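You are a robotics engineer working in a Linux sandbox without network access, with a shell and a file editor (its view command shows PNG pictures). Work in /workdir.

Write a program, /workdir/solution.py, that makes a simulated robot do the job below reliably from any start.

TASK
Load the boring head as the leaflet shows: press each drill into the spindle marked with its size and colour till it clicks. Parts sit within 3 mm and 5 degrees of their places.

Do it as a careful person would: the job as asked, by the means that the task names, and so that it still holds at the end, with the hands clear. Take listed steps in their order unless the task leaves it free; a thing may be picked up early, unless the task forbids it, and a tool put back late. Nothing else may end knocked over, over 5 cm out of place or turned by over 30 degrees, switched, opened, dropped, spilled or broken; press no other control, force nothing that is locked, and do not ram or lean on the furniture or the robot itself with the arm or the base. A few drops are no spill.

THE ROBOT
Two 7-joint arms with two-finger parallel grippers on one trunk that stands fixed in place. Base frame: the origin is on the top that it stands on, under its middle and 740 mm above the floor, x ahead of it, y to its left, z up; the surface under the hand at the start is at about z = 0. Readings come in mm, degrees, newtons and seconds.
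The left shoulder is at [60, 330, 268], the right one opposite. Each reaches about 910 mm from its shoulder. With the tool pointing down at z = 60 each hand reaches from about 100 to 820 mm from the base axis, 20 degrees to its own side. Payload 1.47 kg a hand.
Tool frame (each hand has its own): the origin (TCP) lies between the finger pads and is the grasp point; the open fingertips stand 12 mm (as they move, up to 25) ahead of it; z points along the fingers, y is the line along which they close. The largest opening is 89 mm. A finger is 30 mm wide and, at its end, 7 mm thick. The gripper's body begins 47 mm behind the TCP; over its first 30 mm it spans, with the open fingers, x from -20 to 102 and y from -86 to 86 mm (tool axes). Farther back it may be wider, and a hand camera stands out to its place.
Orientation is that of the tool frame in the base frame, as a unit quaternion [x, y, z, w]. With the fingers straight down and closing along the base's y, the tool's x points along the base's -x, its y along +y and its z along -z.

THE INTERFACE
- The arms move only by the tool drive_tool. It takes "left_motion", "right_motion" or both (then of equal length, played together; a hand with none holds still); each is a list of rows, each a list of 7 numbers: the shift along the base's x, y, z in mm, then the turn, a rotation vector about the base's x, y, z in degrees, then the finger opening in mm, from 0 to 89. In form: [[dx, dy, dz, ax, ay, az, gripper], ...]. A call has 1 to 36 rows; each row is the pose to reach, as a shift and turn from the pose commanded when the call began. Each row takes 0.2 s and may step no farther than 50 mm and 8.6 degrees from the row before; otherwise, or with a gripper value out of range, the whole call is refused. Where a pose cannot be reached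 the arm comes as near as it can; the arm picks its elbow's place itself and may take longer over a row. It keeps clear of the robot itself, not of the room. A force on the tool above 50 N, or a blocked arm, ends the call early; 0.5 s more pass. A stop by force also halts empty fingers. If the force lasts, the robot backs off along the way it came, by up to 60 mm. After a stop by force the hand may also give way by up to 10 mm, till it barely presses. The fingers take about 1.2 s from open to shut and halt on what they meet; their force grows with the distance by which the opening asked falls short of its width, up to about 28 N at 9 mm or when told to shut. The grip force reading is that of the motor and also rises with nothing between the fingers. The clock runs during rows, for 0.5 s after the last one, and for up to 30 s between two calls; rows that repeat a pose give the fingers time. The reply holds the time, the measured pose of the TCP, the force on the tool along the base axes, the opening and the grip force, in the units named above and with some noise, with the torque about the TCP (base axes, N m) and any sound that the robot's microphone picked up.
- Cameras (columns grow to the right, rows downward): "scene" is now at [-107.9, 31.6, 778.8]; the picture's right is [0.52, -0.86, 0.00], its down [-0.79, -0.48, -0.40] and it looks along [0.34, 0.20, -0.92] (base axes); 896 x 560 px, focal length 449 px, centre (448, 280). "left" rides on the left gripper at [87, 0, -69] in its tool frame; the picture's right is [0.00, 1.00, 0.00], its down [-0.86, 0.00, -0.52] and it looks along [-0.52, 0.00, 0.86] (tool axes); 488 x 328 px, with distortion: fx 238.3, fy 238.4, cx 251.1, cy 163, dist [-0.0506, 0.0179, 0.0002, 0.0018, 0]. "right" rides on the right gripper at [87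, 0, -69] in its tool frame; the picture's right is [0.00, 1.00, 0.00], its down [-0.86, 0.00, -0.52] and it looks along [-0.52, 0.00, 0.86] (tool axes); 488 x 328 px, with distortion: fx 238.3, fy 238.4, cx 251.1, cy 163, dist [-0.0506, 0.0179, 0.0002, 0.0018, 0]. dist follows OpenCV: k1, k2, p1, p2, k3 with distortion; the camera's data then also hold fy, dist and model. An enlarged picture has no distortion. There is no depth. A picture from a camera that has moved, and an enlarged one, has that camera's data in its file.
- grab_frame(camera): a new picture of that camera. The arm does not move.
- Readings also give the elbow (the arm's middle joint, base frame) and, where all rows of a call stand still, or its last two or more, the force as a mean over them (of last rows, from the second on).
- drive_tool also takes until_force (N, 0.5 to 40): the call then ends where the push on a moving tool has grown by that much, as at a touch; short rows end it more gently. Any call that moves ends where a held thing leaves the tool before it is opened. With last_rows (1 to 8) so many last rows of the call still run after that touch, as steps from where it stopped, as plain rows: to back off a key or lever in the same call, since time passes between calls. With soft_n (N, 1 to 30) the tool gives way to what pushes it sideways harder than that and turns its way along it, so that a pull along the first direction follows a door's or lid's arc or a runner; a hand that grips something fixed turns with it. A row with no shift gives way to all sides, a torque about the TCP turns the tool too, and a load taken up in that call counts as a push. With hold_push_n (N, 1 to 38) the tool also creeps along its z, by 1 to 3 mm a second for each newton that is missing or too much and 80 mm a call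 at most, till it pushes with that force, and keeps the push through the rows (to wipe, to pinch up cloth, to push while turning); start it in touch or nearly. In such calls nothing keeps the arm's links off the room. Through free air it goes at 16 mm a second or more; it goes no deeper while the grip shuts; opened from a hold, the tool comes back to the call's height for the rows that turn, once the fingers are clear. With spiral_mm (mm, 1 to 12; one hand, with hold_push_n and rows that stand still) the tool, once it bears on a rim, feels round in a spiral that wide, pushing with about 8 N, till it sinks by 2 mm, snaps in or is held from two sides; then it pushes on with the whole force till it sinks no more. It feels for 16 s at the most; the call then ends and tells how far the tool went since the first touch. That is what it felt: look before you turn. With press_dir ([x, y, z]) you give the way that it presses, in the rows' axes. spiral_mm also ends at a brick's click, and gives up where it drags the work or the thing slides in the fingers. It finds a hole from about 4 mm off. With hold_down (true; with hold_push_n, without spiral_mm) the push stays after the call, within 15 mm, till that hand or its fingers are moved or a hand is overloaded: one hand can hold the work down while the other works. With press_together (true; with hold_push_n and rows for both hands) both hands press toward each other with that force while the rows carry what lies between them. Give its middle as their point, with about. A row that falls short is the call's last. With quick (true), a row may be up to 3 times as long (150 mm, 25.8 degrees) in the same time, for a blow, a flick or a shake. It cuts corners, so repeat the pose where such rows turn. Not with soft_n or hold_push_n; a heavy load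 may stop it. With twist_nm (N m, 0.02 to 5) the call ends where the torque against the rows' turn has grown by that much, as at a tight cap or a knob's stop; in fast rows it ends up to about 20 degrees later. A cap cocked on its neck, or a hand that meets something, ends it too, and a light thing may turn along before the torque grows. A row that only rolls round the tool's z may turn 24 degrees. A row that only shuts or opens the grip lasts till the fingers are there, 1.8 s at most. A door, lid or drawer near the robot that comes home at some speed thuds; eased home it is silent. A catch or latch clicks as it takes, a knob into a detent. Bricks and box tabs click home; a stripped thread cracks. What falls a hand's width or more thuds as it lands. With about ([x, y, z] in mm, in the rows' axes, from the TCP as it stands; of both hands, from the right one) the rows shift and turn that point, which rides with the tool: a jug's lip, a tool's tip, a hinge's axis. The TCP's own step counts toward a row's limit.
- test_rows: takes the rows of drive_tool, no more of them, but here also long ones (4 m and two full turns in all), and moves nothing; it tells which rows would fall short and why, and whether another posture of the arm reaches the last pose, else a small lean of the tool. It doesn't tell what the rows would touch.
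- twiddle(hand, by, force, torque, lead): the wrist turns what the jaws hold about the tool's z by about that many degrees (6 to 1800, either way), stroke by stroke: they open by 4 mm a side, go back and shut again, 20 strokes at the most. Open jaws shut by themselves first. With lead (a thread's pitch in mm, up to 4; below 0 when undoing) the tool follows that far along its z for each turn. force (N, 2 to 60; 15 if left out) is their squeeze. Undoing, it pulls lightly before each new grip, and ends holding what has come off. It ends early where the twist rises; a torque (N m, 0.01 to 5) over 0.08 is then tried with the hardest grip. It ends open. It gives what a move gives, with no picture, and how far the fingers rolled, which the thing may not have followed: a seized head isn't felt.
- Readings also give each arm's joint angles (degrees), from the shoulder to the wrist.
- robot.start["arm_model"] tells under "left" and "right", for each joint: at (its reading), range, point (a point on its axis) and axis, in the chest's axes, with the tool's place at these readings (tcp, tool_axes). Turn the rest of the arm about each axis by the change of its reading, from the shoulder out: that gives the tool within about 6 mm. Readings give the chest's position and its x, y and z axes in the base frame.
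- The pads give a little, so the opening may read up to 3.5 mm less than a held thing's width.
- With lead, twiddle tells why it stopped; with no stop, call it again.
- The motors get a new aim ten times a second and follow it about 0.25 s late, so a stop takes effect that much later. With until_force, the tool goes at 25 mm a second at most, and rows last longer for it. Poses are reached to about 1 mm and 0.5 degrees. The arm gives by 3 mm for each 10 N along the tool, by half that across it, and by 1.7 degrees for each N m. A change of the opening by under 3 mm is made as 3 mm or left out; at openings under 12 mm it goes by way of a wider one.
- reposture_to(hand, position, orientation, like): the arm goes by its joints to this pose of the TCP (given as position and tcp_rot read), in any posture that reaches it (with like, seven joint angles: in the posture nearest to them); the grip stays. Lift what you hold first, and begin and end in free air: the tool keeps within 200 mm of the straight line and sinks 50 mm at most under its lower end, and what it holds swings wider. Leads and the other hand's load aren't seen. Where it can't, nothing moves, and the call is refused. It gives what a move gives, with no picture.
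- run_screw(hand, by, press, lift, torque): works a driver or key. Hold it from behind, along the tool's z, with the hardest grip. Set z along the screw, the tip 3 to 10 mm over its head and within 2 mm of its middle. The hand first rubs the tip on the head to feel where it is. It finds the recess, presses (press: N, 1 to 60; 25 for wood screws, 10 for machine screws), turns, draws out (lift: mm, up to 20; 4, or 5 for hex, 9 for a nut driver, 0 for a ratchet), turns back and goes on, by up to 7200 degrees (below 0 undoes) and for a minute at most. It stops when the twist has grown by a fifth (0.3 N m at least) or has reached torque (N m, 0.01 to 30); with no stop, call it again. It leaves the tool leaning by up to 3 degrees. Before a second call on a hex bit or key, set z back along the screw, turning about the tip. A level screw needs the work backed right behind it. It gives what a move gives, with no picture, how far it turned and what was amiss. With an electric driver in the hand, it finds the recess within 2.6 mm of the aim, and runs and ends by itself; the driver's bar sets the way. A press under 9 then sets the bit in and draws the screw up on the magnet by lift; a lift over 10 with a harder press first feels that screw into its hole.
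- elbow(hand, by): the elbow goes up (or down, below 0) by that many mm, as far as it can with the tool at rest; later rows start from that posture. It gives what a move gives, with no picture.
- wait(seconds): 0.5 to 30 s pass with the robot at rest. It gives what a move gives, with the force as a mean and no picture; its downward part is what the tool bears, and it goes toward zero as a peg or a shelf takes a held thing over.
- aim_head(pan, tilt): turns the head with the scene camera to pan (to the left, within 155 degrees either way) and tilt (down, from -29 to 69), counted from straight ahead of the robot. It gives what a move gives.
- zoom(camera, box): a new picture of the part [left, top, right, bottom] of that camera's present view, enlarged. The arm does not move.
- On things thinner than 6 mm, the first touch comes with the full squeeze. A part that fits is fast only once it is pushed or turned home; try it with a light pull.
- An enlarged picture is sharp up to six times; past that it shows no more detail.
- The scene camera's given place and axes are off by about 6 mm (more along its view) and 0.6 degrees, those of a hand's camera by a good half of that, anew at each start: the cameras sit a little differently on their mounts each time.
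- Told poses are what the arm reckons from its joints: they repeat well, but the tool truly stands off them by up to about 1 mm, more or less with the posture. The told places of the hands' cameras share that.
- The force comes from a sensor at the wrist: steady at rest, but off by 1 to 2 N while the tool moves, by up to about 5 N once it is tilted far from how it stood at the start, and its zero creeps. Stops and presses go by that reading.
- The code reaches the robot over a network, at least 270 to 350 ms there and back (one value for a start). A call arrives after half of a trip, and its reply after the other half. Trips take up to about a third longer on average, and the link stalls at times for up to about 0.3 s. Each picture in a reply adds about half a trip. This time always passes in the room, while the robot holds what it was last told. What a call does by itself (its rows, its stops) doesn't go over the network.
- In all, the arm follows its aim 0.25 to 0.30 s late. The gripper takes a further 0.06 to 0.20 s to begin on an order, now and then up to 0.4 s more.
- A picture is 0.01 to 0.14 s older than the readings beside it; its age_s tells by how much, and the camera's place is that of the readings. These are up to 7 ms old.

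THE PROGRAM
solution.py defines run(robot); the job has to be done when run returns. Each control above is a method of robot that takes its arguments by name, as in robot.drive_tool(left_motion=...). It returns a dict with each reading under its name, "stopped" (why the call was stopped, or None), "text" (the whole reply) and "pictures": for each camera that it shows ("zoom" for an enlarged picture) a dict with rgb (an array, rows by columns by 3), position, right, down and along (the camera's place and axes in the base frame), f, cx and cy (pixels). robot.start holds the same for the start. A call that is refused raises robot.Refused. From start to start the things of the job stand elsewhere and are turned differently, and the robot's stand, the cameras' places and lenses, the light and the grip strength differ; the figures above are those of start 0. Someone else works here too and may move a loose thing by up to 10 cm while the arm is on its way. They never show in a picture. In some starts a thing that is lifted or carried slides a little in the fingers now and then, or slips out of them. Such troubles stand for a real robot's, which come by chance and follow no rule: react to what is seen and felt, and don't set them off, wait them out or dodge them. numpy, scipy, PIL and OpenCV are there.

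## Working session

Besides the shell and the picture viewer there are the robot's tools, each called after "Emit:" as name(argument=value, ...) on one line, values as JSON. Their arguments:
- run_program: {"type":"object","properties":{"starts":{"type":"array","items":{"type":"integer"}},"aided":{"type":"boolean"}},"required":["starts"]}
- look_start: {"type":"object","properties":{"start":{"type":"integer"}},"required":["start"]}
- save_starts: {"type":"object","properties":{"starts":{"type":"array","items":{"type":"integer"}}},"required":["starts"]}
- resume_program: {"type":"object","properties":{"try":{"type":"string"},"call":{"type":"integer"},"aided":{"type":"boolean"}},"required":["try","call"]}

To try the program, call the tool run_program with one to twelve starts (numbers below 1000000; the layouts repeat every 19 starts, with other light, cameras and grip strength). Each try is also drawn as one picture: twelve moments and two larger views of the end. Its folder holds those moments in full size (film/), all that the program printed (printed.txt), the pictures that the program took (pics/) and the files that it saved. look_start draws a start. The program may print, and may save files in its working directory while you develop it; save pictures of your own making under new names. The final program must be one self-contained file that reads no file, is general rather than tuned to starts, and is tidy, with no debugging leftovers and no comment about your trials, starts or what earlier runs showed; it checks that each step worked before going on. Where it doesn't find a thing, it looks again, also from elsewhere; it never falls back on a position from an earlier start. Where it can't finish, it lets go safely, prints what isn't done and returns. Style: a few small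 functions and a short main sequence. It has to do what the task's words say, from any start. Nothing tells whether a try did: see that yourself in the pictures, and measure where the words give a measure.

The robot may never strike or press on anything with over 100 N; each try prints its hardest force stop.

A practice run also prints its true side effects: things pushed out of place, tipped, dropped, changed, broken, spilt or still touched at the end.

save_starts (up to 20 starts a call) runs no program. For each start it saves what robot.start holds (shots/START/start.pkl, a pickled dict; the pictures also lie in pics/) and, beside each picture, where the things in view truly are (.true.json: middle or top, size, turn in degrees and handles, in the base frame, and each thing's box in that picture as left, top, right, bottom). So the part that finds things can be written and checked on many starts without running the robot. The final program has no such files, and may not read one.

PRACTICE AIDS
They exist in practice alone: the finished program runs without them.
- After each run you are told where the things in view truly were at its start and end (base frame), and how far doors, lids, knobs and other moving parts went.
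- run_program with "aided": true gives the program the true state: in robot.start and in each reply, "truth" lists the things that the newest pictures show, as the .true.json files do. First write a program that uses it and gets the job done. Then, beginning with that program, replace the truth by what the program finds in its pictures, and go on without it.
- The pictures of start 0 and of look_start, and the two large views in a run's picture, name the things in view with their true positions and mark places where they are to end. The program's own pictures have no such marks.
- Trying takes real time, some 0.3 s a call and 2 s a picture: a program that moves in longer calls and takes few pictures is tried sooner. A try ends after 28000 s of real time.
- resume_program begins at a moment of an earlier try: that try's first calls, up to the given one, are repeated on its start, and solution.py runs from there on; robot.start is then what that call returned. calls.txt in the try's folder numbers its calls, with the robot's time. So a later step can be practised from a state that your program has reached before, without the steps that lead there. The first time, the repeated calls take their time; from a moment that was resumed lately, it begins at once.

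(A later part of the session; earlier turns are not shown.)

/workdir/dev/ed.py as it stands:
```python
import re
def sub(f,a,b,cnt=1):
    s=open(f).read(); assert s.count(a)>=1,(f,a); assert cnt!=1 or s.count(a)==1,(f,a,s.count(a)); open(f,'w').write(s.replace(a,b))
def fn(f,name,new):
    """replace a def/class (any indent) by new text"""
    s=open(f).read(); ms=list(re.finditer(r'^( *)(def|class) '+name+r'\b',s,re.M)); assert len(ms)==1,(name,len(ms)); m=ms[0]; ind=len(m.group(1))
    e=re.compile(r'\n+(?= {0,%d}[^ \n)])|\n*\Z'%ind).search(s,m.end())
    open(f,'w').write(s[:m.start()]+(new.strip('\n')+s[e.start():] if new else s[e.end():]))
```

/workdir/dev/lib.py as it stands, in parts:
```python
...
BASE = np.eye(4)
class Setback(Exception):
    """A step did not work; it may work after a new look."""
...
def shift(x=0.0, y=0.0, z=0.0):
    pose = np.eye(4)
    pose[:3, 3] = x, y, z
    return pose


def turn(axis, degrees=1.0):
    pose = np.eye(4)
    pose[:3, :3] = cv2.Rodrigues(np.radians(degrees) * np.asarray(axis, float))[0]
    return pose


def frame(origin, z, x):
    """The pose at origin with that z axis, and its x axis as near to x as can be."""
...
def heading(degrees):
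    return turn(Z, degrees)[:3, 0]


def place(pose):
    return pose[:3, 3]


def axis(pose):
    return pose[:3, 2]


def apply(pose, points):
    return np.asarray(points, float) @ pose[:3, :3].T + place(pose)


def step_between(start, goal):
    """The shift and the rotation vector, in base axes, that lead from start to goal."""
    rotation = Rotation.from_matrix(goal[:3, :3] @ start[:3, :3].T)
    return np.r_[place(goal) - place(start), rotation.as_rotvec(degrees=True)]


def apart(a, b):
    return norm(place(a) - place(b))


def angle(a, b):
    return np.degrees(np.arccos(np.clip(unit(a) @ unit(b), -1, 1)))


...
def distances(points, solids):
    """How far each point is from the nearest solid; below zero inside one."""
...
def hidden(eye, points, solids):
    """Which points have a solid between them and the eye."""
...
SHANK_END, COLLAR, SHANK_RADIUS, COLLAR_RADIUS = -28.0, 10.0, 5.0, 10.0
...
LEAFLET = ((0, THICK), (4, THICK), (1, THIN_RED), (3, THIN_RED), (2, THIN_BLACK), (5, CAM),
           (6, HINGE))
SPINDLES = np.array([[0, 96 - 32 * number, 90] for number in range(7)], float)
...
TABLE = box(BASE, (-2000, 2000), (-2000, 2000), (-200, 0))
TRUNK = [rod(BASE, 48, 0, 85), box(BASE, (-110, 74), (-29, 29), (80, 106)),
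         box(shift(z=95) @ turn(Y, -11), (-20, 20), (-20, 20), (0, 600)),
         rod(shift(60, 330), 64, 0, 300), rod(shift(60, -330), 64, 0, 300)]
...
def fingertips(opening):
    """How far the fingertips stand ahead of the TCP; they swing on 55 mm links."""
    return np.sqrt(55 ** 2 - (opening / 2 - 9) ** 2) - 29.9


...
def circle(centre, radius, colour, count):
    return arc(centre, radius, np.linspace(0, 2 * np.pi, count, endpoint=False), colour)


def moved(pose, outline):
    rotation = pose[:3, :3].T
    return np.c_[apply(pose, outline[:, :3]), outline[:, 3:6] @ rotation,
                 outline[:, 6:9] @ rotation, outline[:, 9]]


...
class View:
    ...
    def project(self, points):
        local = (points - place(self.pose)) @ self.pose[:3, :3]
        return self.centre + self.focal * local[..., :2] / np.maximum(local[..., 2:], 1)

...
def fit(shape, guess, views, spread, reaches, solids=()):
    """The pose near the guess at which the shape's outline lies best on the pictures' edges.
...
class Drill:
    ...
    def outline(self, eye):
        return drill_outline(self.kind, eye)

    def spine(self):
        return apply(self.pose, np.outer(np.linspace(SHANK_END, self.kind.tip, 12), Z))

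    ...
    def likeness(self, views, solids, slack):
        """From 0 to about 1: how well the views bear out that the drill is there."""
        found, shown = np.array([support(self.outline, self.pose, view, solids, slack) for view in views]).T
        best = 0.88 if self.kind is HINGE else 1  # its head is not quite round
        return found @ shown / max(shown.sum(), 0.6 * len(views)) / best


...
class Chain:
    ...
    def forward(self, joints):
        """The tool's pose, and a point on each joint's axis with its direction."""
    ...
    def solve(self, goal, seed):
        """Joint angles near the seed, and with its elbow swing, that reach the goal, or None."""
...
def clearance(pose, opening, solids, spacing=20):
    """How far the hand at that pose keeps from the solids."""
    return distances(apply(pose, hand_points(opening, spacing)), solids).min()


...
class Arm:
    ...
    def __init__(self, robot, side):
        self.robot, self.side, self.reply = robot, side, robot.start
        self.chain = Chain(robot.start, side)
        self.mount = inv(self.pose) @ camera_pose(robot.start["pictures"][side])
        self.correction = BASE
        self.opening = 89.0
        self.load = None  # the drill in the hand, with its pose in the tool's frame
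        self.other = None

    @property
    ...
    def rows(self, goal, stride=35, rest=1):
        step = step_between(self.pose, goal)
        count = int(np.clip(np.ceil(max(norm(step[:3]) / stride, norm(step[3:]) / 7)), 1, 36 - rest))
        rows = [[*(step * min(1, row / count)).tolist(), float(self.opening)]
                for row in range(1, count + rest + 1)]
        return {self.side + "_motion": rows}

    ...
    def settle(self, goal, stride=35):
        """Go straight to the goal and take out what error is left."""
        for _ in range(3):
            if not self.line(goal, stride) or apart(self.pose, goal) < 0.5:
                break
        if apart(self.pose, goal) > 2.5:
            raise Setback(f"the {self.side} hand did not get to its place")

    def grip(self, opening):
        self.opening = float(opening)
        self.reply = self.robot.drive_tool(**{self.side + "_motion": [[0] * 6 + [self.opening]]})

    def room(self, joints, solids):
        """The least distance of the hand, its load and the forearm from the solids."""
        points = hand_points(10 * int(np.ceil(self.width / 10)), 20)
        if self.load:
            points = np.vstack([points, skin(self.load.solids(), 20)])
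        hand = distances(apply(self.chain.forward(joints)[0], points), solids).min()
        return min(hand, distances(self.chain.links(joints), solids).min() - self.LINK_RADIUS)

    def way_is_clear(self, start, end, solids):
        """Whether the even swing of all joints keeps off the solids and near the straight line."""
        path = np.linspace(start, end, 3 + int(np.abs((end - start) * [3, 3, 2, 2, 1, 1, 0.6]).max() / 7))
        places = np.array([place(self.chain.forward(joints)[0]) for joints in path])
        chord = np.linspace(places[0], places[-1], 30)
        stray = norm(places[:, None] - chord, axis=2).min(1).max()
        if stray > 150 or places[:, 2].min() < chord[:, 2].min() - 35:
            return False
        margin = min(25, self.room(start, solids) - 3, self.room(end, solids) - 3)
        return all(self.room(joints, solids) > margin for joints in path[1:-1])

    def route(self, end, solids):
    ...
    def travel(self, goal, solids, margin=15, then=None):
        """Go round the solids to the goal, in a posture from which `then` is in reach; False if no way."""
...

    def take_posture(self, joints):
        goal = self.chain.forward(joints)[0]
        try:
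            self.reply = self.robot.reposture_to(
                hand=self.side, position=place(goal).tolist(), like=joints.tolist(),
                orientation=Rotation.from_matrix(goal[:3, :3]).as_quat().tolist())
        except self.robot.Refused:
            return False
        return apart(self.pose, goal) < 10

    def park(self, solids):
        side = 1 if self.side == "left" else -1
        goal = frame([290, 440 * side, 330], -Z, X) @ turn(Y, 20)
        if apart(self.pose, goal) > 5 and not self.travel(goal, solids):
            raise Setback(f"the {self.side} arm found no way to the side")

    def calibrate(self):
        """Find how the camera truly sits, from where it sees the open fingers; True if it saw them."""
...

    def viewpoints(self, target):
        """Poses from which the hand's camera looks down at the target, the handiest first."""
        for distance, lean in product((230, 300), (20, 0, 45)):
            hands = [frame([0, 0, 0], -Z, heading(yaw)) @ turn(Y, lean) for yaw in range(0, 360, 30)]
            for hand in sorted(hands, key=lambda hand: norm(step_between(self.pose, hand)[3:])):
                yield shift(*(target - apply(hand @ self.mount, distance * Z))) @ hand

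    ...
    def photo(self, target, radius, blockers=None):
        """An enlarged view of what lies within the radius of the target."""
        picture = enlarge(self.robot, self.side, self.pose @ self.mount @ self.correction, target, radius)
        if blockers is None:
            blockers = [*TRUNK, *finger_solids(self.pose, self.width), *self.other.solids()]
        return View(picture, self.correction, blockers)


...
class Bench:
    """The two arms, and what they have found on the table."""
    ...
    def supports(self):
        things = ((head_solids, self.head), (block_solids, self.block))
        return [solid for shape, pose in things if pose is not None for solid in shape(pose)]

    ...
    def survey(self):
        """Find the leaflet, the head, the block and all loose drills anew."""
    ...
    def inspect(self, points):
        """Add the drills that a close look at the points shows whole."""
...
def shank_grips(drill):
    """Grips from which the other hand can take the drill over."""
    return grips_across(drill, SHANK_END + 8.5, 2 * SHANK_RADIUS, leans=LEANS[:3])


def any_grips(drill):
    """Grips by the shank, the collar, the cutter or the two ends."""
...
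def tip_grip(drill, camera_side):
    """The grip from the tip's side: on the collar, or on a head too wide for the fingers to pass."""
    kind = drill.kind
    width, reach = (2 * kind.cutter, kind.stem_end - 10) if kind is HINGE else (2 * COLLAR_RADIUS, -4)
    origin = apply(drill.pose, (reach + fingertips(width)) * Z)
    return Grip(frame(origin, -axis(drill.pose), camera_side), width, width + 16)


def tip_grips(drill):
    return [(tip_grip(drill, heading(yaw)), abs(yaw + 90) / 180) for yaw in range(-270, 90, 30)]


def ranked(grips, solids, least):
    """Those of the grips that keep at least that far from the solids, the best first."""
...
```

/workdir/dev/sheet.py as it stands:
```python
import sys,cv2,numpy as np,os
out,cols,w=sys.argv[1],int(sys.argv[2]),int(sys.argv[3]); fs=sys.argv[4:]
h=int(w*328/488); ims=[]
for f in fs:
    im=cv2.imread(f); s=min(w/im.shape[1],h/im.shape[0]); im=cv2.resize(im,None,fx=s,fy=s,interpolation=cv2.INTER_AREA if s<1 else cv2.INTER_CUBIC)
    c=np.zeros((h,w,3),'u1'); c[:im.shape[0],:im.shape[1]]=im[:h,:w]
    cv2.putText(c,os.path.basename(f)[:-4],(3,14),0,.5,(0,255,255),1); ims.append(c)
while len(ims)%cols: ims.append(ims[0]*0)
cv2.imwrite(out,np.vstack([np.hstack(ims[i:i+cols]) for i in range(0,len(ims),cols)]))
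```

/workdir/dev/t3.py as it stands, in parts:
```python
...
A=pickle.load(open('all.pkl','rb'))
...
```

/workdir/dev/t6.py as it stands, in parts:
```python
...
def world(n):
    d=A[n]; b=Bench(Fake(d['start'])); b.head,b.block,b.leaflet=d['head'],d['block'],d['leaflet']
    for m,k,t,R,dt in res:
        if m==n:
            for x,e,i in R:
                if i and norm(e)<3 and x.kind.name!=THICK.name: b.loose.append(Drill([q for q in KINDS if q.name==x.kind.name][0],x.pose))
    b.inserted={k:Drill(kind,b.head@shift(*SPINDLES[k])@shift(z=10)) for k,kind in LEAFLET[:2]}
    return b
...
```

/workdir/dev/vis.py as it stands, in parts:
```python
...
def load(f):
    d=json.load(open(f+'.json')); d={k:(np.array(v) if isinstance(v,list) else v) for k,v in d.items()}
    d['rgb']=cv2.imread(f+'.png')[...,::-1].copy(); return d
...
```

```bash
cd /workdir/dev; python3 - <<'E'
from ed import *
fn('d_arm.py','viewpoints','''
    def viewpoints(self, target, slanted):
        """Poses from which the hand's camera looks down at the target, the handiest first."""
        for distance, lean in product((230, 300), (-5, 10) if slanted else (20, 0, 45)):
            hands = [frame([0, 0, 0], -Z, heading(yaw)) @ turn(Y, lean) for yaw in range(0, 360, 30)]
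            for hand in sorted(hands, key=self.turn_to):
                yield shift(*(target - apply(hand @ self.mount, distance * Z))) @ hand
''')
fn('d_arm.py','look','''
    def look(self, points, radius, solids, screens, slanted):
        """Two views of the points, past the screens, from places side by side; none if there is no way."""
        self.grip(89)
        target = points.mean(0)
        for pose in self.viewpoints(target, slanted):
            first, second = pose @ shift(y=-45), pose @ shift(y=45)
            if any(hidden(place(hand @ self.mount), points, TRUNK + screens).mean() > 0.3
                   or clearance(hand, 90, TRUNK + solids + self.other.solids()) < 15
                   for hand in (first, pose, second)):
                continue
            if self.travel(first, solids, then=second):
                view = self.photo(target, radius)
                self.line(second, rest=2)
                return [view, self.photo(target, radius)]
        return []
''')
fn('d_arm.py','line','''
    def drive(self, **arguments):
        self.reply = self.robot.drive_tool(**arguments)
        self.heard_click |= any(line.startswith("heard") and ("snap" in line or "click" in line)
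                                for line in self.reply["text"].splitlines())
        trace(self, arguments)  # DEBUG
        return self.reply["stopped"] is None

    def line(self, goal, stride=35, rest=1, **options):
        """Go straight toward the goal; True if nothing stopped the hand."""
        return self.drive(**self.rows(goal, stride, rest), **options)

    def creep(self, goal):
        """Go slowly to the goal, but stop at a touch; True if the hand got there."""
        return self.line(goal, stride=5, until_force=6) and apart(self.pose, goal) < 2
''')
fn('d_arm.py','grip','''
    def grip(self, opening):
        if opening != self.opening:
            self.opening = float(min(89, opening))
            self.drive(**{self.side + "_motion": [[0] * 6 + [self.opening]]})

    def held(self):
        """The drill in the hand, with its pose in the base frame."""
        if self.width < 2:
            raise Setback(f"the {self.load.kind.name} slipped out of the {self.side} hand")
        return Drill(self.load.kind, self.pose @ self.load.pose)

    def note(self, drill):
        """Remember how the drill sits in the hand."""
        self.load = Drill(drill.kind, inv(self.pose) @ drill.pose)

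    def release(self):
        self.load = None
        self.grip(self.width + 12)

    def turn_to(self, goal):
        return norm(step_between(self.pose, goal)[3:])
''')
sub('d_arm.py','''        self.other = None
''','''        self.heard_click = False
        self.other = None
''')
sub('d_arm.py','''    def take_posture(self, joints):''','''    def come_over(self, goal, solids, heights=(170, 120, 80)):
        """Go to a place from which the goal lies straight ahead and in reach; False if there is none."""
        if not any(self.travel(goal @ shift(z=-height), solids, 8, then=goal) for height in heights):
            return False
        log("  test", self.robot.test_rows(**self.rows(goal))["text"][:300].replace("every row is in reach", "ok"))  # DEBUG
        return "every row is in reach" in self.robot.test_rows(**self.rows(goal))["text"]

    def take_posture(self, joints):''')
sub('d_arm.py','''        except self.robot.Refused:
            return False
''','''        except self.robot.Refused:
            log("  refused", self.side, self.joints, joints, sys.exc_info()[1])  # DEBUG
            return False
        trace(self, dict(off=np.abs(self.joints - joints).max()))  # DEBUG
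''')
E
cat > f_task.py <<'E'
# ---------------------------------------------------------------- the job

def confirm(drill, views, spread, solids=()):
    """Set the drill's pose to where the views show it."""
    before = drill.pose  # DEBUG
    drill.pose = fit(drill.outline, drill.pose, views, spread, (5, 3, 1.5, 0.7), solids)
    log("  confirm", drill.kind.name, step_between(BASE, inv(before) @ drill.pose), round(drill.likeness(views, solids, 0.6), 2)); snap(views, drill)  # DEBUG
    if drill.likeness(views, solids, 0.6) < 0.6:
        raise Setback(f"the {drill.kind.name} is not where it was expected")


def take(arm, drill, pose, width):
    """Move the open fingers round the drill and shut them on it."""
    if not arm.creep(pose):
        raise Setback(f"the {arm.side} hand met something on its way to the {drill.kind.name}")
    arm.grip(0)
    log("  took", arm.side, arm.width, width)  # DEBUG
    if not -4 < arm.width - width < 2.5:
        raise Setback(f"the {arm.side} hand got no proper hold of the {drill.kind.name}")
    arm.note(drill)


def pick(bench, arm, drill, grips, least=1):
    """Lift the drill with the best of the grips that the arm can reach; False if it reaches none."""
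    grips = ranked(grips, bench.solids(without=drill), least)
    if grips:
        arm.other.park(bench.solids())
        arm.grip(36)
    grip = next((grip for grip in grips if arm.come_over(grip.pose, bench.solids())), None)
    if grip is None:
        return False
    log("pick", arm.side, drill.kind.name, place(drill.pose), grip.width, grip.opening, "tilt", round(angle(axis(grip.pose), -Z)), "room", round(clearance(grip.pose, grip.opening, TRUNK + bench.solids(drill), 4), 1))  # DEBUG
    hold = inv(drill.pose) @ grip.pose
    arm.grip(grip.opening)
    arm.settle(grip.pose @ shift(z=-75))
    spread = [2, 2, 0, 0, 0, 0] if drill.upright else [0, 2, 2, 4, 0, 0]
    confirm(drill, [arm.photo(drill.spine().mean(0), 55)], spread, bench.supports())
    take(arm, drill, drill.pose @ hold, grip.width)
    bench.loose.remove(drill)
    arm.line(shift(z=30) @ arm.pose, stride=6)
    arm.line(shift(z=70) @ arm.pose, stride=18)
    arm.held()
    return True


def put_down(bench, arm):
    """Lay the drill in the hand on a bare place of the table."""
    kind = arm.held().kind
    hold = inv(frame(place(arm.load.pose), axis(arm.load.pose), 0.5 * X - Z))
    by_tip = axis(arm.load.pose)[2] < -0.9
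    pitch, height = (30, 18.5) if by_tip else (kind.resting_pitch, 10.5)
    arm.other.park(bench.solids())
    for spot in bench.bare[distances(bench.bare, bench.solids()) > 60]:
        poses = [frame(spot + height * Z, heading(yaw), Z) @ turn(Y, pitch) @ hold for yaw in range(0, 360, 45)]
        for pose in sorted(poses, key=arm.turn_to):
            if (clearance(pose, 90, TRUNK + bench.solids()) > 10
                    and arm.travel(shift(z=120) @ pose, bench.solids(), then=pose)):
                arm.settle(shift(z=20) @ pose)
                arm.line(shift(z=-3) @ pose, stride=1.5, until_force=4)
                drill = arm.held()
                log("put down", place(drill.pose))  # DEBUG
                arm.release()
                arm.line(shift(z=130) @ arm.pose, stride=20)
                return drill
    raise Setback(f"there is no place to lay down the {kind.name}")


def hand_over(bench):
    """Pass the drill from the right hand, which has its shank, to the left."""
    left, right, solids = bench.left, bench.right, bench.solids()
    for station in ([270, 0, 220], [270, -60, 260], [230, -40, 300], [320, -60, 330]):
        if not right.travel(frame(station, Y + Z, Z) @ inv(right.load.pose), solids, 25):
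            continue
        drill, camera_side = right.held(), right.pose[:3, 1] * -np.sign(right.pose[0, 1])
        grip = tip_grip(drill, camera_side)
        before = grip.pose @ shift(z=-80)
        left.grip(70)
        if left.travel(before @ shift(x=70), solids + drill.solids(), then=grip.pose):
            break
    else:
        raise Setback("the hands found no place to meet")
    views = [left.photo(apply(drill.pose, 15 * Z), 45)]
    left.settle(before)
    views.append(left.photo(apply(drill.pose, 15 * Z), 45))
    confirm(drill, views, [3, 1, 3, 0.5, 6, 0])
    right.note(drill)
    left.grip(grip.opening)
    take(left, drill, tip_grip(drill, camera_side).pose, grip.width)
    right.release()
    right.settle(shift(*(-30 * axis(drill.pose))) @ right.pose @ shift(z=-70), stride=15)
    right.park(solids)


def move_aside(bench, drill, least):
    """Lay the drill in the open with either hand; False if neither gets a grip on it."""
    grips = list(tip_grips(drill) if drill.upright else any_grips(drill))
    for arm in (bench.right, bench.left):
        if pick(bench, arm, drill, grips, least):
            bench.inspect(put_down(bench, arm).spine())
            return True
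    return False


def fetch(bench, kind):
    """Get a drill of that kind into the left hand, with its shank pointing out."""
    for _ in range(5):
        drills = sorted((drill for drill in bench.loose if drill.kind is kind), key=lambda drill: not drill.upright)
        if not drills:
            raise Setback(f"no {kind.name} was found")
        for drill in drills:
            if drill.upright and pick(bench, bench.left, drill, tip_grips(drill)):
                return
            if not drill.upright and pick(bench, bench.right, drill, shank_grips(drill), 2):
                return hand_over(bench)
        beside = [other for other in bench.loose if other not in drills
                  and distances(other.spine(), drills[0].solids()).min() < 40]
        if not any(move_aside(bench, drill, least) for least in (1, -1.5) for drill in drills + beside):
            break
    raise Setback(f"the fingers found no room round the {kind.name}")


def push_till_click(arm, lowest, most_force):
    """Push down in small steps, as far as that height and that force allow."""
    for _ in range(16):
        if arm.heard_click or place(arm.pose)[2] < lowest or arm.reply[arm.side + "_ft_force"][2] > most_force:
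            break
        arm.line(shift(z=-1.5) @ arm.pose)
    log("  push", arm.heard_click, round(place(arm.pose)[2] - lowest, 1), arm.reply[arm.side + "_ft_force"])  # DEBUG
    arm.line(shift(z=0.3 * max(0, arm.reply[arm.side + "_ft_force"][2])) @ arm.pose)


def over_spindle(bench, seated):
    """Bring the left hand over a seat, the fingers across the row of spindles."""
    bench.right.park(bench.solids())
    for side in (-1, 1):
        grip = tip_grip(seated, side * bench.head[:3, 1])
        if bench.left.come_over(grip.pose, bench.solids(), heights=(110,)):
            return grip
    raise Setback("the left hand found no way to the spindle")


def insert(bench, number):
    """Feel the drill in the left hand into the spindle, push it down and let go."""
    arm = bench.left
    seated = Drill(arm.load.kind, bench.head @ shift(*(SPINDLES[number] + COLLAR * Z)))
    over_spindle(bench, seated)
    drill = arm.held()
    drill.pose = frame(place(drill.pose), axis(drill.pose), arm.pose[:3, 0])
    confirm(drill, [arm.photo(apply(drill.pose, 15 * Z), 40, blockers=[])], [0.3, 0.3, 3, 0.5, 1, 0])
    goal = frame(place(seated.pose), Z, drill.pose[:3, 0]) @ inv(drill.pose) @ arm.pose
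    shank = -SHANK_END - COLLAR
    arm.settle(shift(z=shank + 8) @ goal)
    arm.heard_click = False
    arm.line(goal, stride=1.5, until_force=6)
    log("  insert", number, "left over", place(arm.pose) - place(goal), arm.reply["left_ft_force"])  # DEBUG
    if place(arm.pose)[2] - place(goal)[2] > shank - 5:
        arm.line(arm.pose, rest=10, hold_push_n=10, spiral_mm=6)
    if place(arm.held().pose)[2] - place(seated.pose)[2] > shank - 7:
        raise Setback(f"the {drill.kind.name} did not go into its spindle")
    push_till_click(arm, place(goal)[2] - 4, 30)
    bench.inserted[number] = seated
    arm.release()
    arm.settle(shift(z=80) @ goal, stride=15)


def press_home(bench, seated):
    """Press with shut fingers on a twist drill's collar, or on top of a borer."""
    arm, kind = bench.left, seated.kind
    arm.grip(36)
    pose = over_spindle(bench, seated).pose
    shoulder = kind.tip if kind.cutter > SHANK_RADIUS else COLLAR
    pose[2, 3] = place(seated.pose)[2] + shoulder + fingertips(5)
    arm.settle(shift(z=16) @ pose)
    arm.grip(0)
    arm.line(pose, stride=1.5, until_force=6)
    push_till_click(arm, place(pose)[2] - 4, 40)
    arm.grip(36)
    arm.settle(shift(z=75) @ pose, stride=15)


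def is_home(bench, seated):
    """Whether the drill clicked, or is seen to bear on its spindle."""
    seen = Drill(seated.kind, seated.pose)
    confirm(seen, [bench.left.photo(apply(seated.pose, 15 * Z), 45)], [0.2, 0.2, 5, 0, 0, 0])
    return bench.left.heard_click


def free_hands(bench):
    """Draw both hands back from the work and lay down what they hold."""
    for arm in (bench.left, bench.right):
        if arm.opening == 0 and (arm.load is None or arm.width < 2):
            arm.release()
        if arm.room(arm.joints, [TABLE, *bench.solids(), *arm.other.solids()]) < 70:
            arm.line(arm.pose @ shift(z=-90), stride=15)
    for arm in (bench.left, bench.right):
        if arm.load:
            put_down(bench, arm)


def get_ready(bench):
    """Move the arms to the sides and find how their cameras sit."""
    for arm in (bench.left, bench.right):
        x, _, z = place(arm.pose)
        arm.line(shift(min(0, 350 - x), 0, 380 - z) @ arm.pose)
    for arm in (bench.left, bench.right):
        arm.park([])
        for _ in range(4):
            if arm.calibrate():
                break
            log("recalibrate", arm.side)  # DEBUG
            arm.line(shift(15, 0, 10) @ arm.pose @ turn(Y, -10), rest=2)


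def load_spindle(bench, number, kind):
    """Carry out one step of the leaflet, starting afresh after a setback; True if it is done."""
    for attempt in range(6):
        try:
            if attempt or not bench.loose:
                free_hands(bench)
                bench.survey()
            if number not in bench.inserted:
                fetch(bench, kind)
                insert(bench, number)
            if not bench.left.heard_click:
                press_home(bench, bench.inserted[number])
            if is_home(bench, bench.inserted[number]):
                return True
        except Setback as setback:
            print(f"Spindle {number + 1}: {setback}.")
    return False


def run(robot):
    bench = Bench(robot)
    get_ready(bench)
    steps = list(LEAFLET)
    while steps and load_spindle(bench, *steps[0]):
        steps.pop(0)
    try:
        free_hands(bench)
        for arm in (bench.left, bench.right):
            arm.park(bench.solids())
    except Setback as setback:
        print(f"At the end, {setback}.")
    for number, kind in steps:
        print(f"Not done: the {kind.name} is not home in spindle {number + 1}.")
    if not steps:
        print("All seven drills are home.")
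E
cat > z_debug.py <<'E'


import sys, builtins
np.set_printoptions(precision=1, suppress=True, linewidth=200, legacy='1.25')
_n = [0]
def yaw(T): return round(np.degrees(np.arctan2(T[1, 0], T[0, 0])), 1)
def log(*a):
    with open("log.txt", "a") as f: builtins.print(*a, file=f)
def print(*a):
    builtins.print(*a); log("##", *a)
def trace(arm, k):
    r = arm.reply
    extra = [l for l in r['text'].split('\n') if l and not l.startswith(('left_', 'right_', 'chest', 'head pan', 'time', 'stops so far'))]
    if extra or r['stopped'] or k.get('off', 0) > 10:
        log("    t", r['time'], arm.side, place(arm.pose), 'F', r[arm.side + '_ft_force'], 'w', arm.width, {a: b for a, b in k.items() if 'motion' not in a}, extra)
def snap(views, drill):
    ims = []
    for v in views:
        im = v.picture['rgb'].copy()
        for u in v.project(moved(drill.pose, drill.outline(apply(inv(drill.pose), place(v.pose))))[:, :3]):
            cv2.circle(im, tuple(int(round(a * 8)) for a in np.clip(u, -999, 3000)), 8, (0, 255, 0), -1, cv2.LINE_AA, 3)
        _n[0] += 1; cv2.putText(im, str(_n[0]), (5, 20), 0, .7, (255, 255, 0), 2); cv2.imwrite(f"c{_n[0]:03d}.jpg", im[..., ::-1])
    log("    pic", _n[0])
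E
cat > mk.sh <<'E'
#!/bin/bash
cd /workdir/dev; cat [a-f]_*.py > lib.py
if [ "$1" = debug ]; then cat lib.py z_debug.py > ../solution.py; fi
if [ "$1" = final ]; then grep -v '# DEBUG' lib.py > ../solution.py; fi
E
./mk.sh debug; python3 -c "import lib"
```

```text
(no output)
```

Emit:
run_program(starts=[57])

```text
start 57: the program ran to its end; ended at 845 s after 364 calls; force stops 0; side effects: none; picture: runs/013_start57/film.png
truly, at the start (base frame, mm): thick drill middle [198.0, 16.0, 55.0], turned -89.0 degrees; thin drill middle [346.0, 58.0, 10.0], turned -125.0 degrees; thin drill middle [171.0, -115.0, 10.0], turned -79.0 degrees; thin drill middle [331.0, -63.0, 10.0], turned 4.0 degrees; thick drill middle [253.0, 42.0, 55.0], turned -89.0 degrees; cam borer middle [305.0, 119.0, 10.0], turned 76.0 degrees; hinge borer middle [107.0, -73.0, 13.0], turned 14.0 degrees; boring head leaflet middle [513.0, 134.0, 133.0], turned -93.0 degrees; torch middle [490.0, -280.0, 22.0], turned -110.0 degrees; drill block middle [226.0, -9.0, 15.0], turned -89.0 degrees; chuck box middle [610.0, -210.0, 25.0], turned -86.0 degrees; stop pin box middle [610.0, 530.0, 23.0], turned -95.0 degrees
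truly, at the end (base frame, mm): thick drill middle [176.0, -363.0, 10.0], turned -59.0 degrees; thin drill middle [346.0, 58.0, 10.0], turned -125.0 degrees; thin drill middle [171.0, -115.0, 10.0], turned -79.0 degrees; thin drill middle [331.0, -63.0, 10.0], turned 4.0 degrees; thick drill middle [399.0, -179.0, 10.0], turned 88.0 degrees; cam borer middle [305.0, 119.0, 10.0], turned 76.0 degrees; hinge borer middle [107.0, -73.0, 13.0], turned 14.0 degrees; drill block middle [226.0, -9.0, 15.0], turned -89.0 degrees; folding rule middle [450.0, 670.0, 17.0], turned -78.0 degrees; boring head leaflet middle [513.0, 134.0, 133.0], turned -93.0 degrees
Spindle 1: the left hand found no way to the spindle.
Spindle 1: the left hand found no way to the spindle.
Spindle 1: the left hand found no way to the spindle.
Spindle 1: the black 8 mm drill slipped out of the right hand.
Spindle 1: the right arm found no way to the side.
Spindle 1: the right arm found no way to the side.
At the end, the right arm found no way to the side.
Not done: the black 8 mm drill is not home in spindle 1.
Not done: the black 8 mm drill is not home in spindle 5.
Not done: the red 5 mm drill is not home in spindle 2.
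Not done: the red 5 mm drill is not home in spindle 4.
Not done: the black 5 mm drill is not home in spindle 3.
Not done: the red 15 mm borer is not home in spindle 6.
Not done: the black 35 mm borer is not home in spindle 7.
```

```bash
cd /workdir; cut -c1-330 runs/013_start57/log.txt | grep -v "  seen" | head -70; tail -12 runs/013_start57/log.txt | cut -c1-300
```

```text
    t 1.7 left [349.6 280.6 379.7] F [0.1, 0.1, -0.1] w 88.8 {} ["left joints allow a turn about the tool's z of: [90.0, -360.0]"]
    t 3.0 right [ 349.7 -135.7  379.8] F [0.4, -0.3, 0.1] w 88.8 {} ["right joints allow a turn about the tool's z of: [360.0, -40.0]"]
    t 37.1 left [270.1 302.7 227.4] F [-0.3, 0.0, -0.2] w 88.8 {} ["left joints allow a turn about the tool's z of: [360.0, -80.0]"]
head [220.4 289.8  -0.1] -0.1 [(1.0, 1.0), (1.0, 0.9285714285714286)]
    t 48.9 right [215.  -50.8 164.7] F [0.0, -0.1, 0.1] w 88.8 {} ["right joints allow a turn about the tool's z of: [150.0, -290.0]"]
block [226.1  -8.4   0. ] 0.7 [(0.8994831, 0.9838709677419355), (0.86131865, 0.9758064516129032)]
scene [('black 35 ', 1.12, array([105., -62.,   9.])), ('red 15 mm', 1.0, array([312., 113.,  11.])), ('red 5 mm ', 0.99, array([342.,  53.,  11.])), ('red 5 mm ', 0.96, array([337., -62.,  11.])), ('black 5 m', 0.94, array([ 172., -121.,   11.])), ('black 8 m', 0.93, array([253.,  42.,  40.])), ('black 8 m', 0.85, array([199., 
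    t 64.7 right [  74.4 -105.1  139.4] F [0.0, 0.0, 0.4] w 88.8 {} ["right joints allow a turn about the tool's z of: [110.0, -140.0]"]
    t 74.7 right [270.3  85.4 152.4] F [0.1, 0.2, 0.1] w 88.8 {} ["right joints allow a turn about the tool's z of: [60.0, -290.0]"]
    t 83.6 right [296.2 -94.4 140.9] F [0.1, -0.1, 0.1] w 88.8 {} ["right joints allow a turn about the tool's z of: [140.0, -310.0]"]
    t 91.9 right [ 138.3 -147.7  149.6] F [0.1, 0.2, 0.2] w 88.8 {} ["right joints allow a turn about the tool's z of: [120.0, -360.0]"]
    t 101.5 right [267.3 -18.9 204.3] F [0.0, 0.1, 0.2] w 88.8 {} ["right joints allow a turn about the tool's z of: [100.0, -310.0]"]
    t 114.7 left [290.2 440.2 329.8] F [-0.2, 0.1, 0.0] w 35.6 {} ["left joints allow a turn about the tool's z of: [240.0, -290.0]"]
  test ok
pick left black 8 mm drill [198.4  16.3  40.1] 20.0 36.0 tilt 0 room 6.7
    t 120.4 left [198.   17.1 136.8] F [-0.3, 0.1, 0.1] w 35.6 {} ["left joints allow a turn about the tool's z of: [160.0, -250.0]"]
    t 121.7 left [198.1  15.6 135.7] F [-0.1, 0.2, -0.1] w 35.6 {} ["left joints allow a turn about the tool's z of: [160.0, -240.0]"]
    t 123.0 left [197.8  16.6 136.8] F [-0.1, 0.1, 0.0] w 35.6 {} ["left joints allow a turn about the tool's z of: [160.0, -240.0]"]
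  confirm black 8 mm drill [ 0.  -1.1  0.  -0.  -0.  -0. ] 0.77
    pic 1
    t 127.8 left [198.9  15.2  60.6] F [-0.3, 0.2, 0.3] w 35.6 {'until_force': 6} ["left joints allow a turn about the tool's z of: [150.0, -200.0]"]
    t 129.4 left [198.9  15.2  60.7] F [-0.5, 0.1, 0.5] w 20.0 {} ["left joints allow a turn about the tool's z of: [150.0, -200.0]"]
  took left 20.0 20.0
    t 131.1 left [198.5  15.   86.9] F [-0.1, 0.1, -0.5] w 7.6 {} ["left joints allow a turn about the tool's z of: [150.0, -240.0]", 'stopped in row 5 (left hand): the held thing left the tool; the commanded pose is now the measured one']
    t 132.9 left [198.7  15.2 157.4] F [0.1, 0.3, -0.6] w 7.6 {} ["left joints allow a turn about the tool's z of: [160.0, -250.0]"]
## Spindle 1: the left hand found no way to the spindle.
    t 135.3 left [197.9  15.  247. ] F [-0.2, 0.1, -0.6] w 7.6 {} ["left joints allow a turn about the tool's z of: [210.0, -250.0]"]
    t 140.6 left [ 320.9 -242.4   48.4] F [-0.1, 0.1, -0.2] w 7.6 {} ["left joints allow a turn about the tool's z of: [50.0, -360.0]"]
    t 141.9 left [ 320.  -242.5   48.3] F [-0.2, 0.2, -0.2] w 7.6 {} ["left joints allow a turn about the tool's z of: [50.0, -360.0]"]
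    t 143.2 left [ 321.3 -242.3   49.1] F [-0.3, 0.0, -0.3] w 7.6 {} ["left joints allow a turn about the tool's z of: [50.0, -360.0]"]
    t 146.4 left [ 320.3 -242.2   37.7] F [-0.2, 0.0, 1.1] w 7.6 {'until_force': 4} ["left joints allow a turn about the tool's z of: [50.0, -360.0]", "stopped in row 11 (left hand): the force on the tool changed by as much as was asked; the commanded pose now lies on the row's line, as far along as the tool got"]
put down [ 319.9 -260.1   27.5]
    t 147.8 left [ 320.3 -242.2   37.7] F [0.0, 0.2, 0.5] w 19.6 {} ["left joints allow a turn about the tool's z of: [50.0, -360.0]"]
    t 150.2 left [ 319.8 -241.6  167.5] F [-0.4, 0.0, 0.3] w 19.6 {} ["left joints allow a turn about the tool's z of: [40.0, -360.0]"]
    t 172.1 right [215.1 -50.3 164.7] F [-0.1, 0.5, 0.1] w 88.8 {} ["right joints allow a turn about the tool's z of: [150.0, -290.0]"]
block [226.2  -8.2   0. ] 0.7 [(0.9691997, 0.9758064516129032), (0.9378053, 0.9758064516129032)]
scene [('black 35 ', 1.12, array([105., -61.,   9.])), ('black 8 m', 1.0, array([ 327., -270.,   10.])), ('red 15 mm', 1.0, array([312., 113.,  11.])), ('red 5 mm ', 0.99, array([342.,  53.,  11.])), ('black 8 m', 0.97, array([253.,  42.,  40.])), ('red 5 mm ', 0.96, array([337., -61.,  11.])), ('black 5 m', 0.94, array([ 172., 
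    t 186.7 right [  75.1 -104.8  139.8] F [0.6, 0.0, 0.0] w 88.8 {} ["right joints allow a turn about the tool's z of: [110.0, -140.0]"]
    t 194.7 right [ 281.5 -265.8  139.5] F [0.6, 0.0, 0.3] w 88.8 {} ["right joints allow a turn about the tool's z of: [130.0, -320.0]"]
    t 203.2 right [258.2 107.  152.1] F [0.1, 0.2, 0.4] w 88.8 {} ["right joints allow a turn about the tool's z of: [40.0, -340.0]"]
    t 213.2 right [301.2  46.8 140.6] F [0.3, 0.1, 0.1] w 88.8 {} ["right joints allow a turn about the tool's z of: [40.0, -310.0]"]
    t 222.3 right [235.6 -18.  204.5] F [0.4, 0.3, -0.2] w 88.8 {} ["right joints allow a turn about the tool's z of: [100.0, -350.0]"]
    t 232.1 right [284.3 -73.  141.1] F [0.1, 0.0, 0.0] w 88.8 {} ["right joints allow a turn about the tool's z of: [40.0, -310.0]"]
    t 241.0 right [ 126.4 -126.5  150.7] F [0.1, 0.4, 0.3] w 88.8 {} ["right joints allow a turn about the tool's z of: [100.0, -360.0]"]
    t 251.8 left [289.9 440.2 330. ] F [-0.1, 0.0, 0.2] w 35.6 {} ["left joints allow a turn about the tool's z of: [240.0, -290.0]"]
  test ok
pick left black 8 mm drill [253.3  41.7  39.9] 20.0 36.0 tilt 0 room 6.5
    t 257.4 left [253.7  42.  135.3] F [-0.2, 0.1, 0.3] w 35.6 {} ["left joints allow a turn about the tool's z of: [150.0, -250.0]"]
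    t 258.6 left [253.6  41.2 136.6] F [-0.1, 0.0, 0.1] w 35.6 {} ["left joints allow a turn about the tool's z of: [150.0, -250.0]"]
    t 259.9 left [253.5  40.  135.6] F [-0.4, 0.0, 0.1] w 35.6 {} ["left joints allow a turn about the tool's z of: [150.0, -250.0]"]
  confirm black 8 mm drill [-0.3 -0.4 -0.   0.  -0.  -0. ] 0.82
    pic 2
    t 264.5 left [253.5  41.6  61. ] F [-0.1, 0.0, 0.1] w 35.6 {'until_force': 6} ["left joints allow a turn about the tool's z of: [140.0, -210.0]"]
    t 266.1 left [253.5  41.6  61. ] F [0.1, 0.1, 0.2] w 20.0 {} ["left joints allow a turn about the tool's z of: [140.0, -210.0]"]
  took left 20.0 20.0
    t 268.2 left [253.2  41.7  91.5] F [-0.2, 0.0, -0.4] w 20.0 {} ["left joints allow a turn about the tool's z of: [140.0, -210.0]"]
    t 270.0 left [253.2  41.9 161.7] F [-0.1, -0.2, -0.3] w 20.0 {} ["left joints allow a turn about the tool's z of: [150.0, -250.0]"]
## Spindle 1: the left hand found no way to the spindle.
    t 276.3 left [ 401.9 -179.    47.7] F [-0.4, 0.1, -0.5] w 20.0 {} ["left joints allow a turn about the tool's z of: [310.0, -30.0]"]
    t 277.6 left [ 401.  -180.    48.9] F [-0.3, 0.0, -0.6] w 20.0 {} ["left joints allow a turn about the tool's z of: [310.0, -30.0]"]
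    t 278.9 left [ 401.5 -179.2   48.7] F [-0.4, 0.0, -0.3] w 20.0 {} ["left joints allow a turn about the tool's z of: [310.0, -30.0]"]
    t 283.1 left [ 402.2 -180.    27.5] F [0.8, -0.3, 2.3] w 20.0 {'until_force': 4} ["left joints allow a turn about the tool's z of: [310.0, -30.0]"]
put down [ 420.7 -180.5   17.5]
    t 284.6 left [ 401.3 -180.1   26.3] F [-0.6, -0.8, 1.6] w 31.6 {} ["left joints allow a turn about the tool's z of: [310.0, -30.0]"]
    t 287.0 left [ 401.5 -179.8  156.2] F [-0.5, -0.2, 0.2] w 31.6 {} ["left joints allow a turn about the tool's z of: [300.0, -50.0]"]
    t 307.4 right [215.4 -50.4 164.2] F [0.5, 0.3, -0.1] w 88.8 {} ["right joints allow a turn about the tool's z of: [150.0, -290.0]"]
block [226.2  -8.3   0. ] 0.7 [(0.99548185, 0.9838709677419355), (0.9966814, 0.9758064516129032)]
scene [('black 35 ', 1.12, array([105., -61.,   9.])), ('black 8 m', 1.0, array([ 327., -270.,   10.])), ('red 15 mm', 1.0, array([314., 115.,   9.])), ('red 5 mm ', 0.99, array([342.,  53.,  11.])), ('black 8 m', 0.98, array([ 413., -179.,   10.])), ('red 5 mm ', 0.96, array([337., -61.,  11.])), ('black 5 m', 0.94, array([ 172
    t 322.8 right [  74.4 -105.1  139.9] F [0.3, 0.3, 0.3] w 88.8 {} ["right joints allow a turn about the tool's z of: [110.0, -140.0]"]
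    t 331.4 right [ 281.4 -266.2  139.1] F [0.4, 0.5, 0.1] w 88.8 {} ["right joints allow a turn about the tool's z of: [130.0, -320.0]"]
    t 844.4 right [-74.7 -91.9 156.7] F [0.5, 0.2, 0.9] w 88.8 {} ["right joints allow a turn about the tool's z of: [100.0, -50.0]"]
  seen black 35 mm borer 0.96 [107.2 -74.1  13.7] [ 0.2 -1.   0.2] False
## Spindle 1: the right arm found no way to the side.
## Spindle 1: the right arm found no way to the side.
## At the end, the right arm found no way to the side.
## Not done: the black 8 mm drill is not home in spindle 1.
## Not done: the black 8 mm drill is not home in spindle 5.
## Not done: the red 5 mm drill is not home in spindle 2.
## Not done: the red 5 mm drill is not home in spindle 4.
## Not done: the black 5 mm drill is not home in spindle 3.
## Not done: the red 15 mm borer is not home in spindle 6.
## Not done: the black 35 mm borer is not home in spindle 7.
```

```bash
cd /workdir; grep -v "  seen" runs/013_start57/log.txt | sed 's/\["[a-z]* joints allow[^"]*"/[/' | grep -v '{} \[\]' | sed -n '26,62p' | cut -c1-260; cd dev; cat > t7.py <<'E'
from t6 import *
b=world(38); ch=b.left.chain
print(sorted(set(tuple(place(A[n]['head'])[:2]) for n in A)))
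rng=np.random.default_rng(0)
for P in ((220,386),(220,322),(170,236),(170,204),(220,436),(220,258)):
  for sd in (-1,1):
    g=frame([*P,112],-Z,sd*Y); o=[]
    for sw in range(-100,101,20):
        S=[]
        for k in range(12):
            seed=np.array([rng.uniform(-90,90),rng.uniform(-60,30),sw,150,rng.uniform(-90,90),rng.uniform(0,90),rng.uniform(-170,170)]); q=ch.solve(g,seed)
            if q is not None and not any(abs(q-s).max()<5 for s in S): S.append(q)
        o+=[(q.round().astype(int).tolist(),ch.forward(q)[1][3].round().astype(int).tolist()) for q in S if abs(q[4])<110]
    print(P,sd)
    if sd==-1:
        for x in o[::2]: print('   ',x)
    else: print([(x[0][2],x[0][6]) for x in o])
E
python3 t7.py | cut -c1-200
```

```text
scene [('black 35 ', 1.12, array([105., -61.,   9.])), ('black 8 m', 1.0, array([ 327., -270.,   10.])), ('red 15 mm', 1.0, array([314., 115.,   9.])), ('red 5 mm ', 0.99, array([342.,  53.,  11.])), ('black 8 m', 0.98, array([ 413., -179.,   10.])), ('red 5 m
  test ok
pick right black 8 mm drill [ 327.  -271.     9.7] 10.0 22.0 tilt 0 room 80.6
  confirm black 8 mm drill [ 0.   0.  -0.2  0.1 -0.   0. ] 0.95
    pic 3
    t 393.8 right [ 326.7 -298.5   29.5] F [0.4, 0.0, -0.1] w 22.0 {'until_force': 6} []
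  took right 10.0 10.0
  confirm black 8 mm drill [ 0.7  0.3  0.7  0.4  1.  -0. ] 0.75
    pic 5
    t 417.4 left [270.   14.8 236.2] F [0.0, -0.1, 0.5] w 35.6 {'until_force': 6} []
  took left 19.6 20.0
## Spindle 1: the left hand found no way to the spindle.
    t 435.4 left [ 353.2 -367.2   28.8] F [-0.1, -0.2, 0.9] w 19.6 {'until_force': 4} [, "stopped in row 17 (left hand): the force on the tool changed by as much as was asked; the commanded pose now lies on the row's line, as far along as the tool got"]
put down [ 340.2 -380.    17.9]
block [226.   -8.3   0. ] 0.7 [(0.99344, 0.9758064516129032), (0.99445283, 0.9758064516129032)]
scene [('black 35 ', 1.12, array([105., -61.,   9.])), ('black 8 m', 1.0, array([ 350., -372.,   10.])), ('red 15 mm', 1.0, array([312., 114.,  11.])), ('red 5 mm ', 0.99, array([342.,  53.,  11.])), ('black 8 m', 0.98, array([ 413., -179.,   10.])), ('red 5 m
  test ok
pick right black 8 mm drill [ 350.7 -373.     9.7] 10.0 22.0 tilt 0 room 138.3
  confirm black 8 mm drill [ 0.  -0.  -0.4 -0.3  0.  -0. ] 0.95
    pic 6
    t 541.7 right [ 330.3 -392.3   28.6] F [0.4, 0.4, 0.5] w 22.4 {'until_force': 6} []
  took right 10.0 10.0
    t 547.6 right [ 330.6 -392.3  129.4] F [0.3, -0.1, 0.4] w 0.0 {} [, 'stopped in row 5 (right hand): the held thing left the tool; the commanded pose is now the measured one']
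## Spindle 1: the black 8 mm drill slipped out of the right hand.
block [226.1  -8.3   0. ] 0.7 [(0.9943255, 0.9758064516129032), (0.9969974, 0.9758064516129032)]
scene [('black 35 ', 1.12, array([105., -61.,   9.])), ('red 15 mm', 1.0, array([312., 114.,  11.])), ('red 5 mm ', 1.0, array([342.,  53.,  11.])), ('black 8 m', 0.98, array([ 413., -179.,   10.])), ('red 5 mm ', 0.96, array([337., -61.,  11.])), ('black 5 m'
  refused right [ 74.7 -48.3   1.3 131.2   0.9  96.8 -19. ] [ 76.8  10.9   0.  109.1   6.9  40.7 -17.6] it found no way there; nothing moved
  refused right [ 74.7 -48.3   1.3 131.2   0.9  96.8 -19. ] [100.2  12.  -25.  108.9  14.6  41.5 -22.8] it found no way there; nothing moved
  refused right [ 74.7 -48.3   1.3 131.2   0.9  96.8 -19. ] [ 53.3  11.9  25.  109.2  -0.9  40.4 -12.4] it found no way there; nothing moved
  refused right [ 64.9  25.    0.9  87.   18.9  57.1 -63.3] [ 74.7  14.5   0.  102.8  18.5  49.9 -55.7] it found no way there; nothing moved
  refused right [ 64.9  25.    0.9  87.   18.9  57.1 -63.3] [ 97.   15.9 -25.  102.2  27.   52.1 -61. ] it found no way there; nothing moved
  refused right [ 64.9  25.    0.9  87.   18.9  57.1 -63.3] [ 52.2  15.7  25.  103.2   9.8  48.5 -50.1] it found no way there; nothing moved
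    t 671.1 right [223.6 263.  230.7] F [1.0, -0.1, 0.4] w 88.8 {} ['right hand out of reach, approached as far as the arm can: row 2 (row 2: the arm would meet the other arm; short by 15.0 mm and 0.0 degrees)', "right joints allow a turn about the tool's z of
    t 809.7 right [ 72.1 120.1 159.9] F [0.8, -0.3, 0.9] w 88.8 {} ['right hand out of reach, approached as far as the arm can: row 1 (row 1: the arm would meet the other arm; short by 24.0 mm and 0.0 degrees)', "right joints allow a turn about the tool's z of
## Spindle 1: the right arm found no way to the side.
## Spindle 1: the right arm found no way to the side.
## At the end, the right arm found no way to the side.
[(np.float64(170.0), np.float64(140.0)), (np.float64(220.0), np.float64(140.0)), (np.float64(220.0), np.float64(190.0)), (np.float64(220.0), np.float64(240.0)), (np.float64(220.0), np.float64(290.0)),
(220, 386) -1
    ([42, -112, -60, 174, -62, 115, -54], [-120, 551, 183])
(220, 386) 1
[(-60, 126), (60, 15)]
(220, 322) -1
(220, 322) 1
[]
(170, 236) -1
(170, 236) 1
[]
(170, 204) -1
(170, 204) 1
[]
(220, 436) -1
    ([24, -95, -60, 172, -61, 99, -73], [-191, 491, 269])
    ([-66, -67, 40, 176, 39, 70, -153], [-13, 86, 422])
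(220, 436) 1
[(-60, 107), (-40, 86), (40, 27), (60, 6)]
(220, 258) -1
    ([84, -107, -60, 174, -62, 110, -12], [74, 621, 207])
(220, 258) 1
[(60, 60)]
```

```bash
cd /workdir; python3 dev/sheet.py dev/s.png 4 440 runs/013_start57/c0*.jpg; ls runs/013_start57/pics | wc -l
```

```text
274
```

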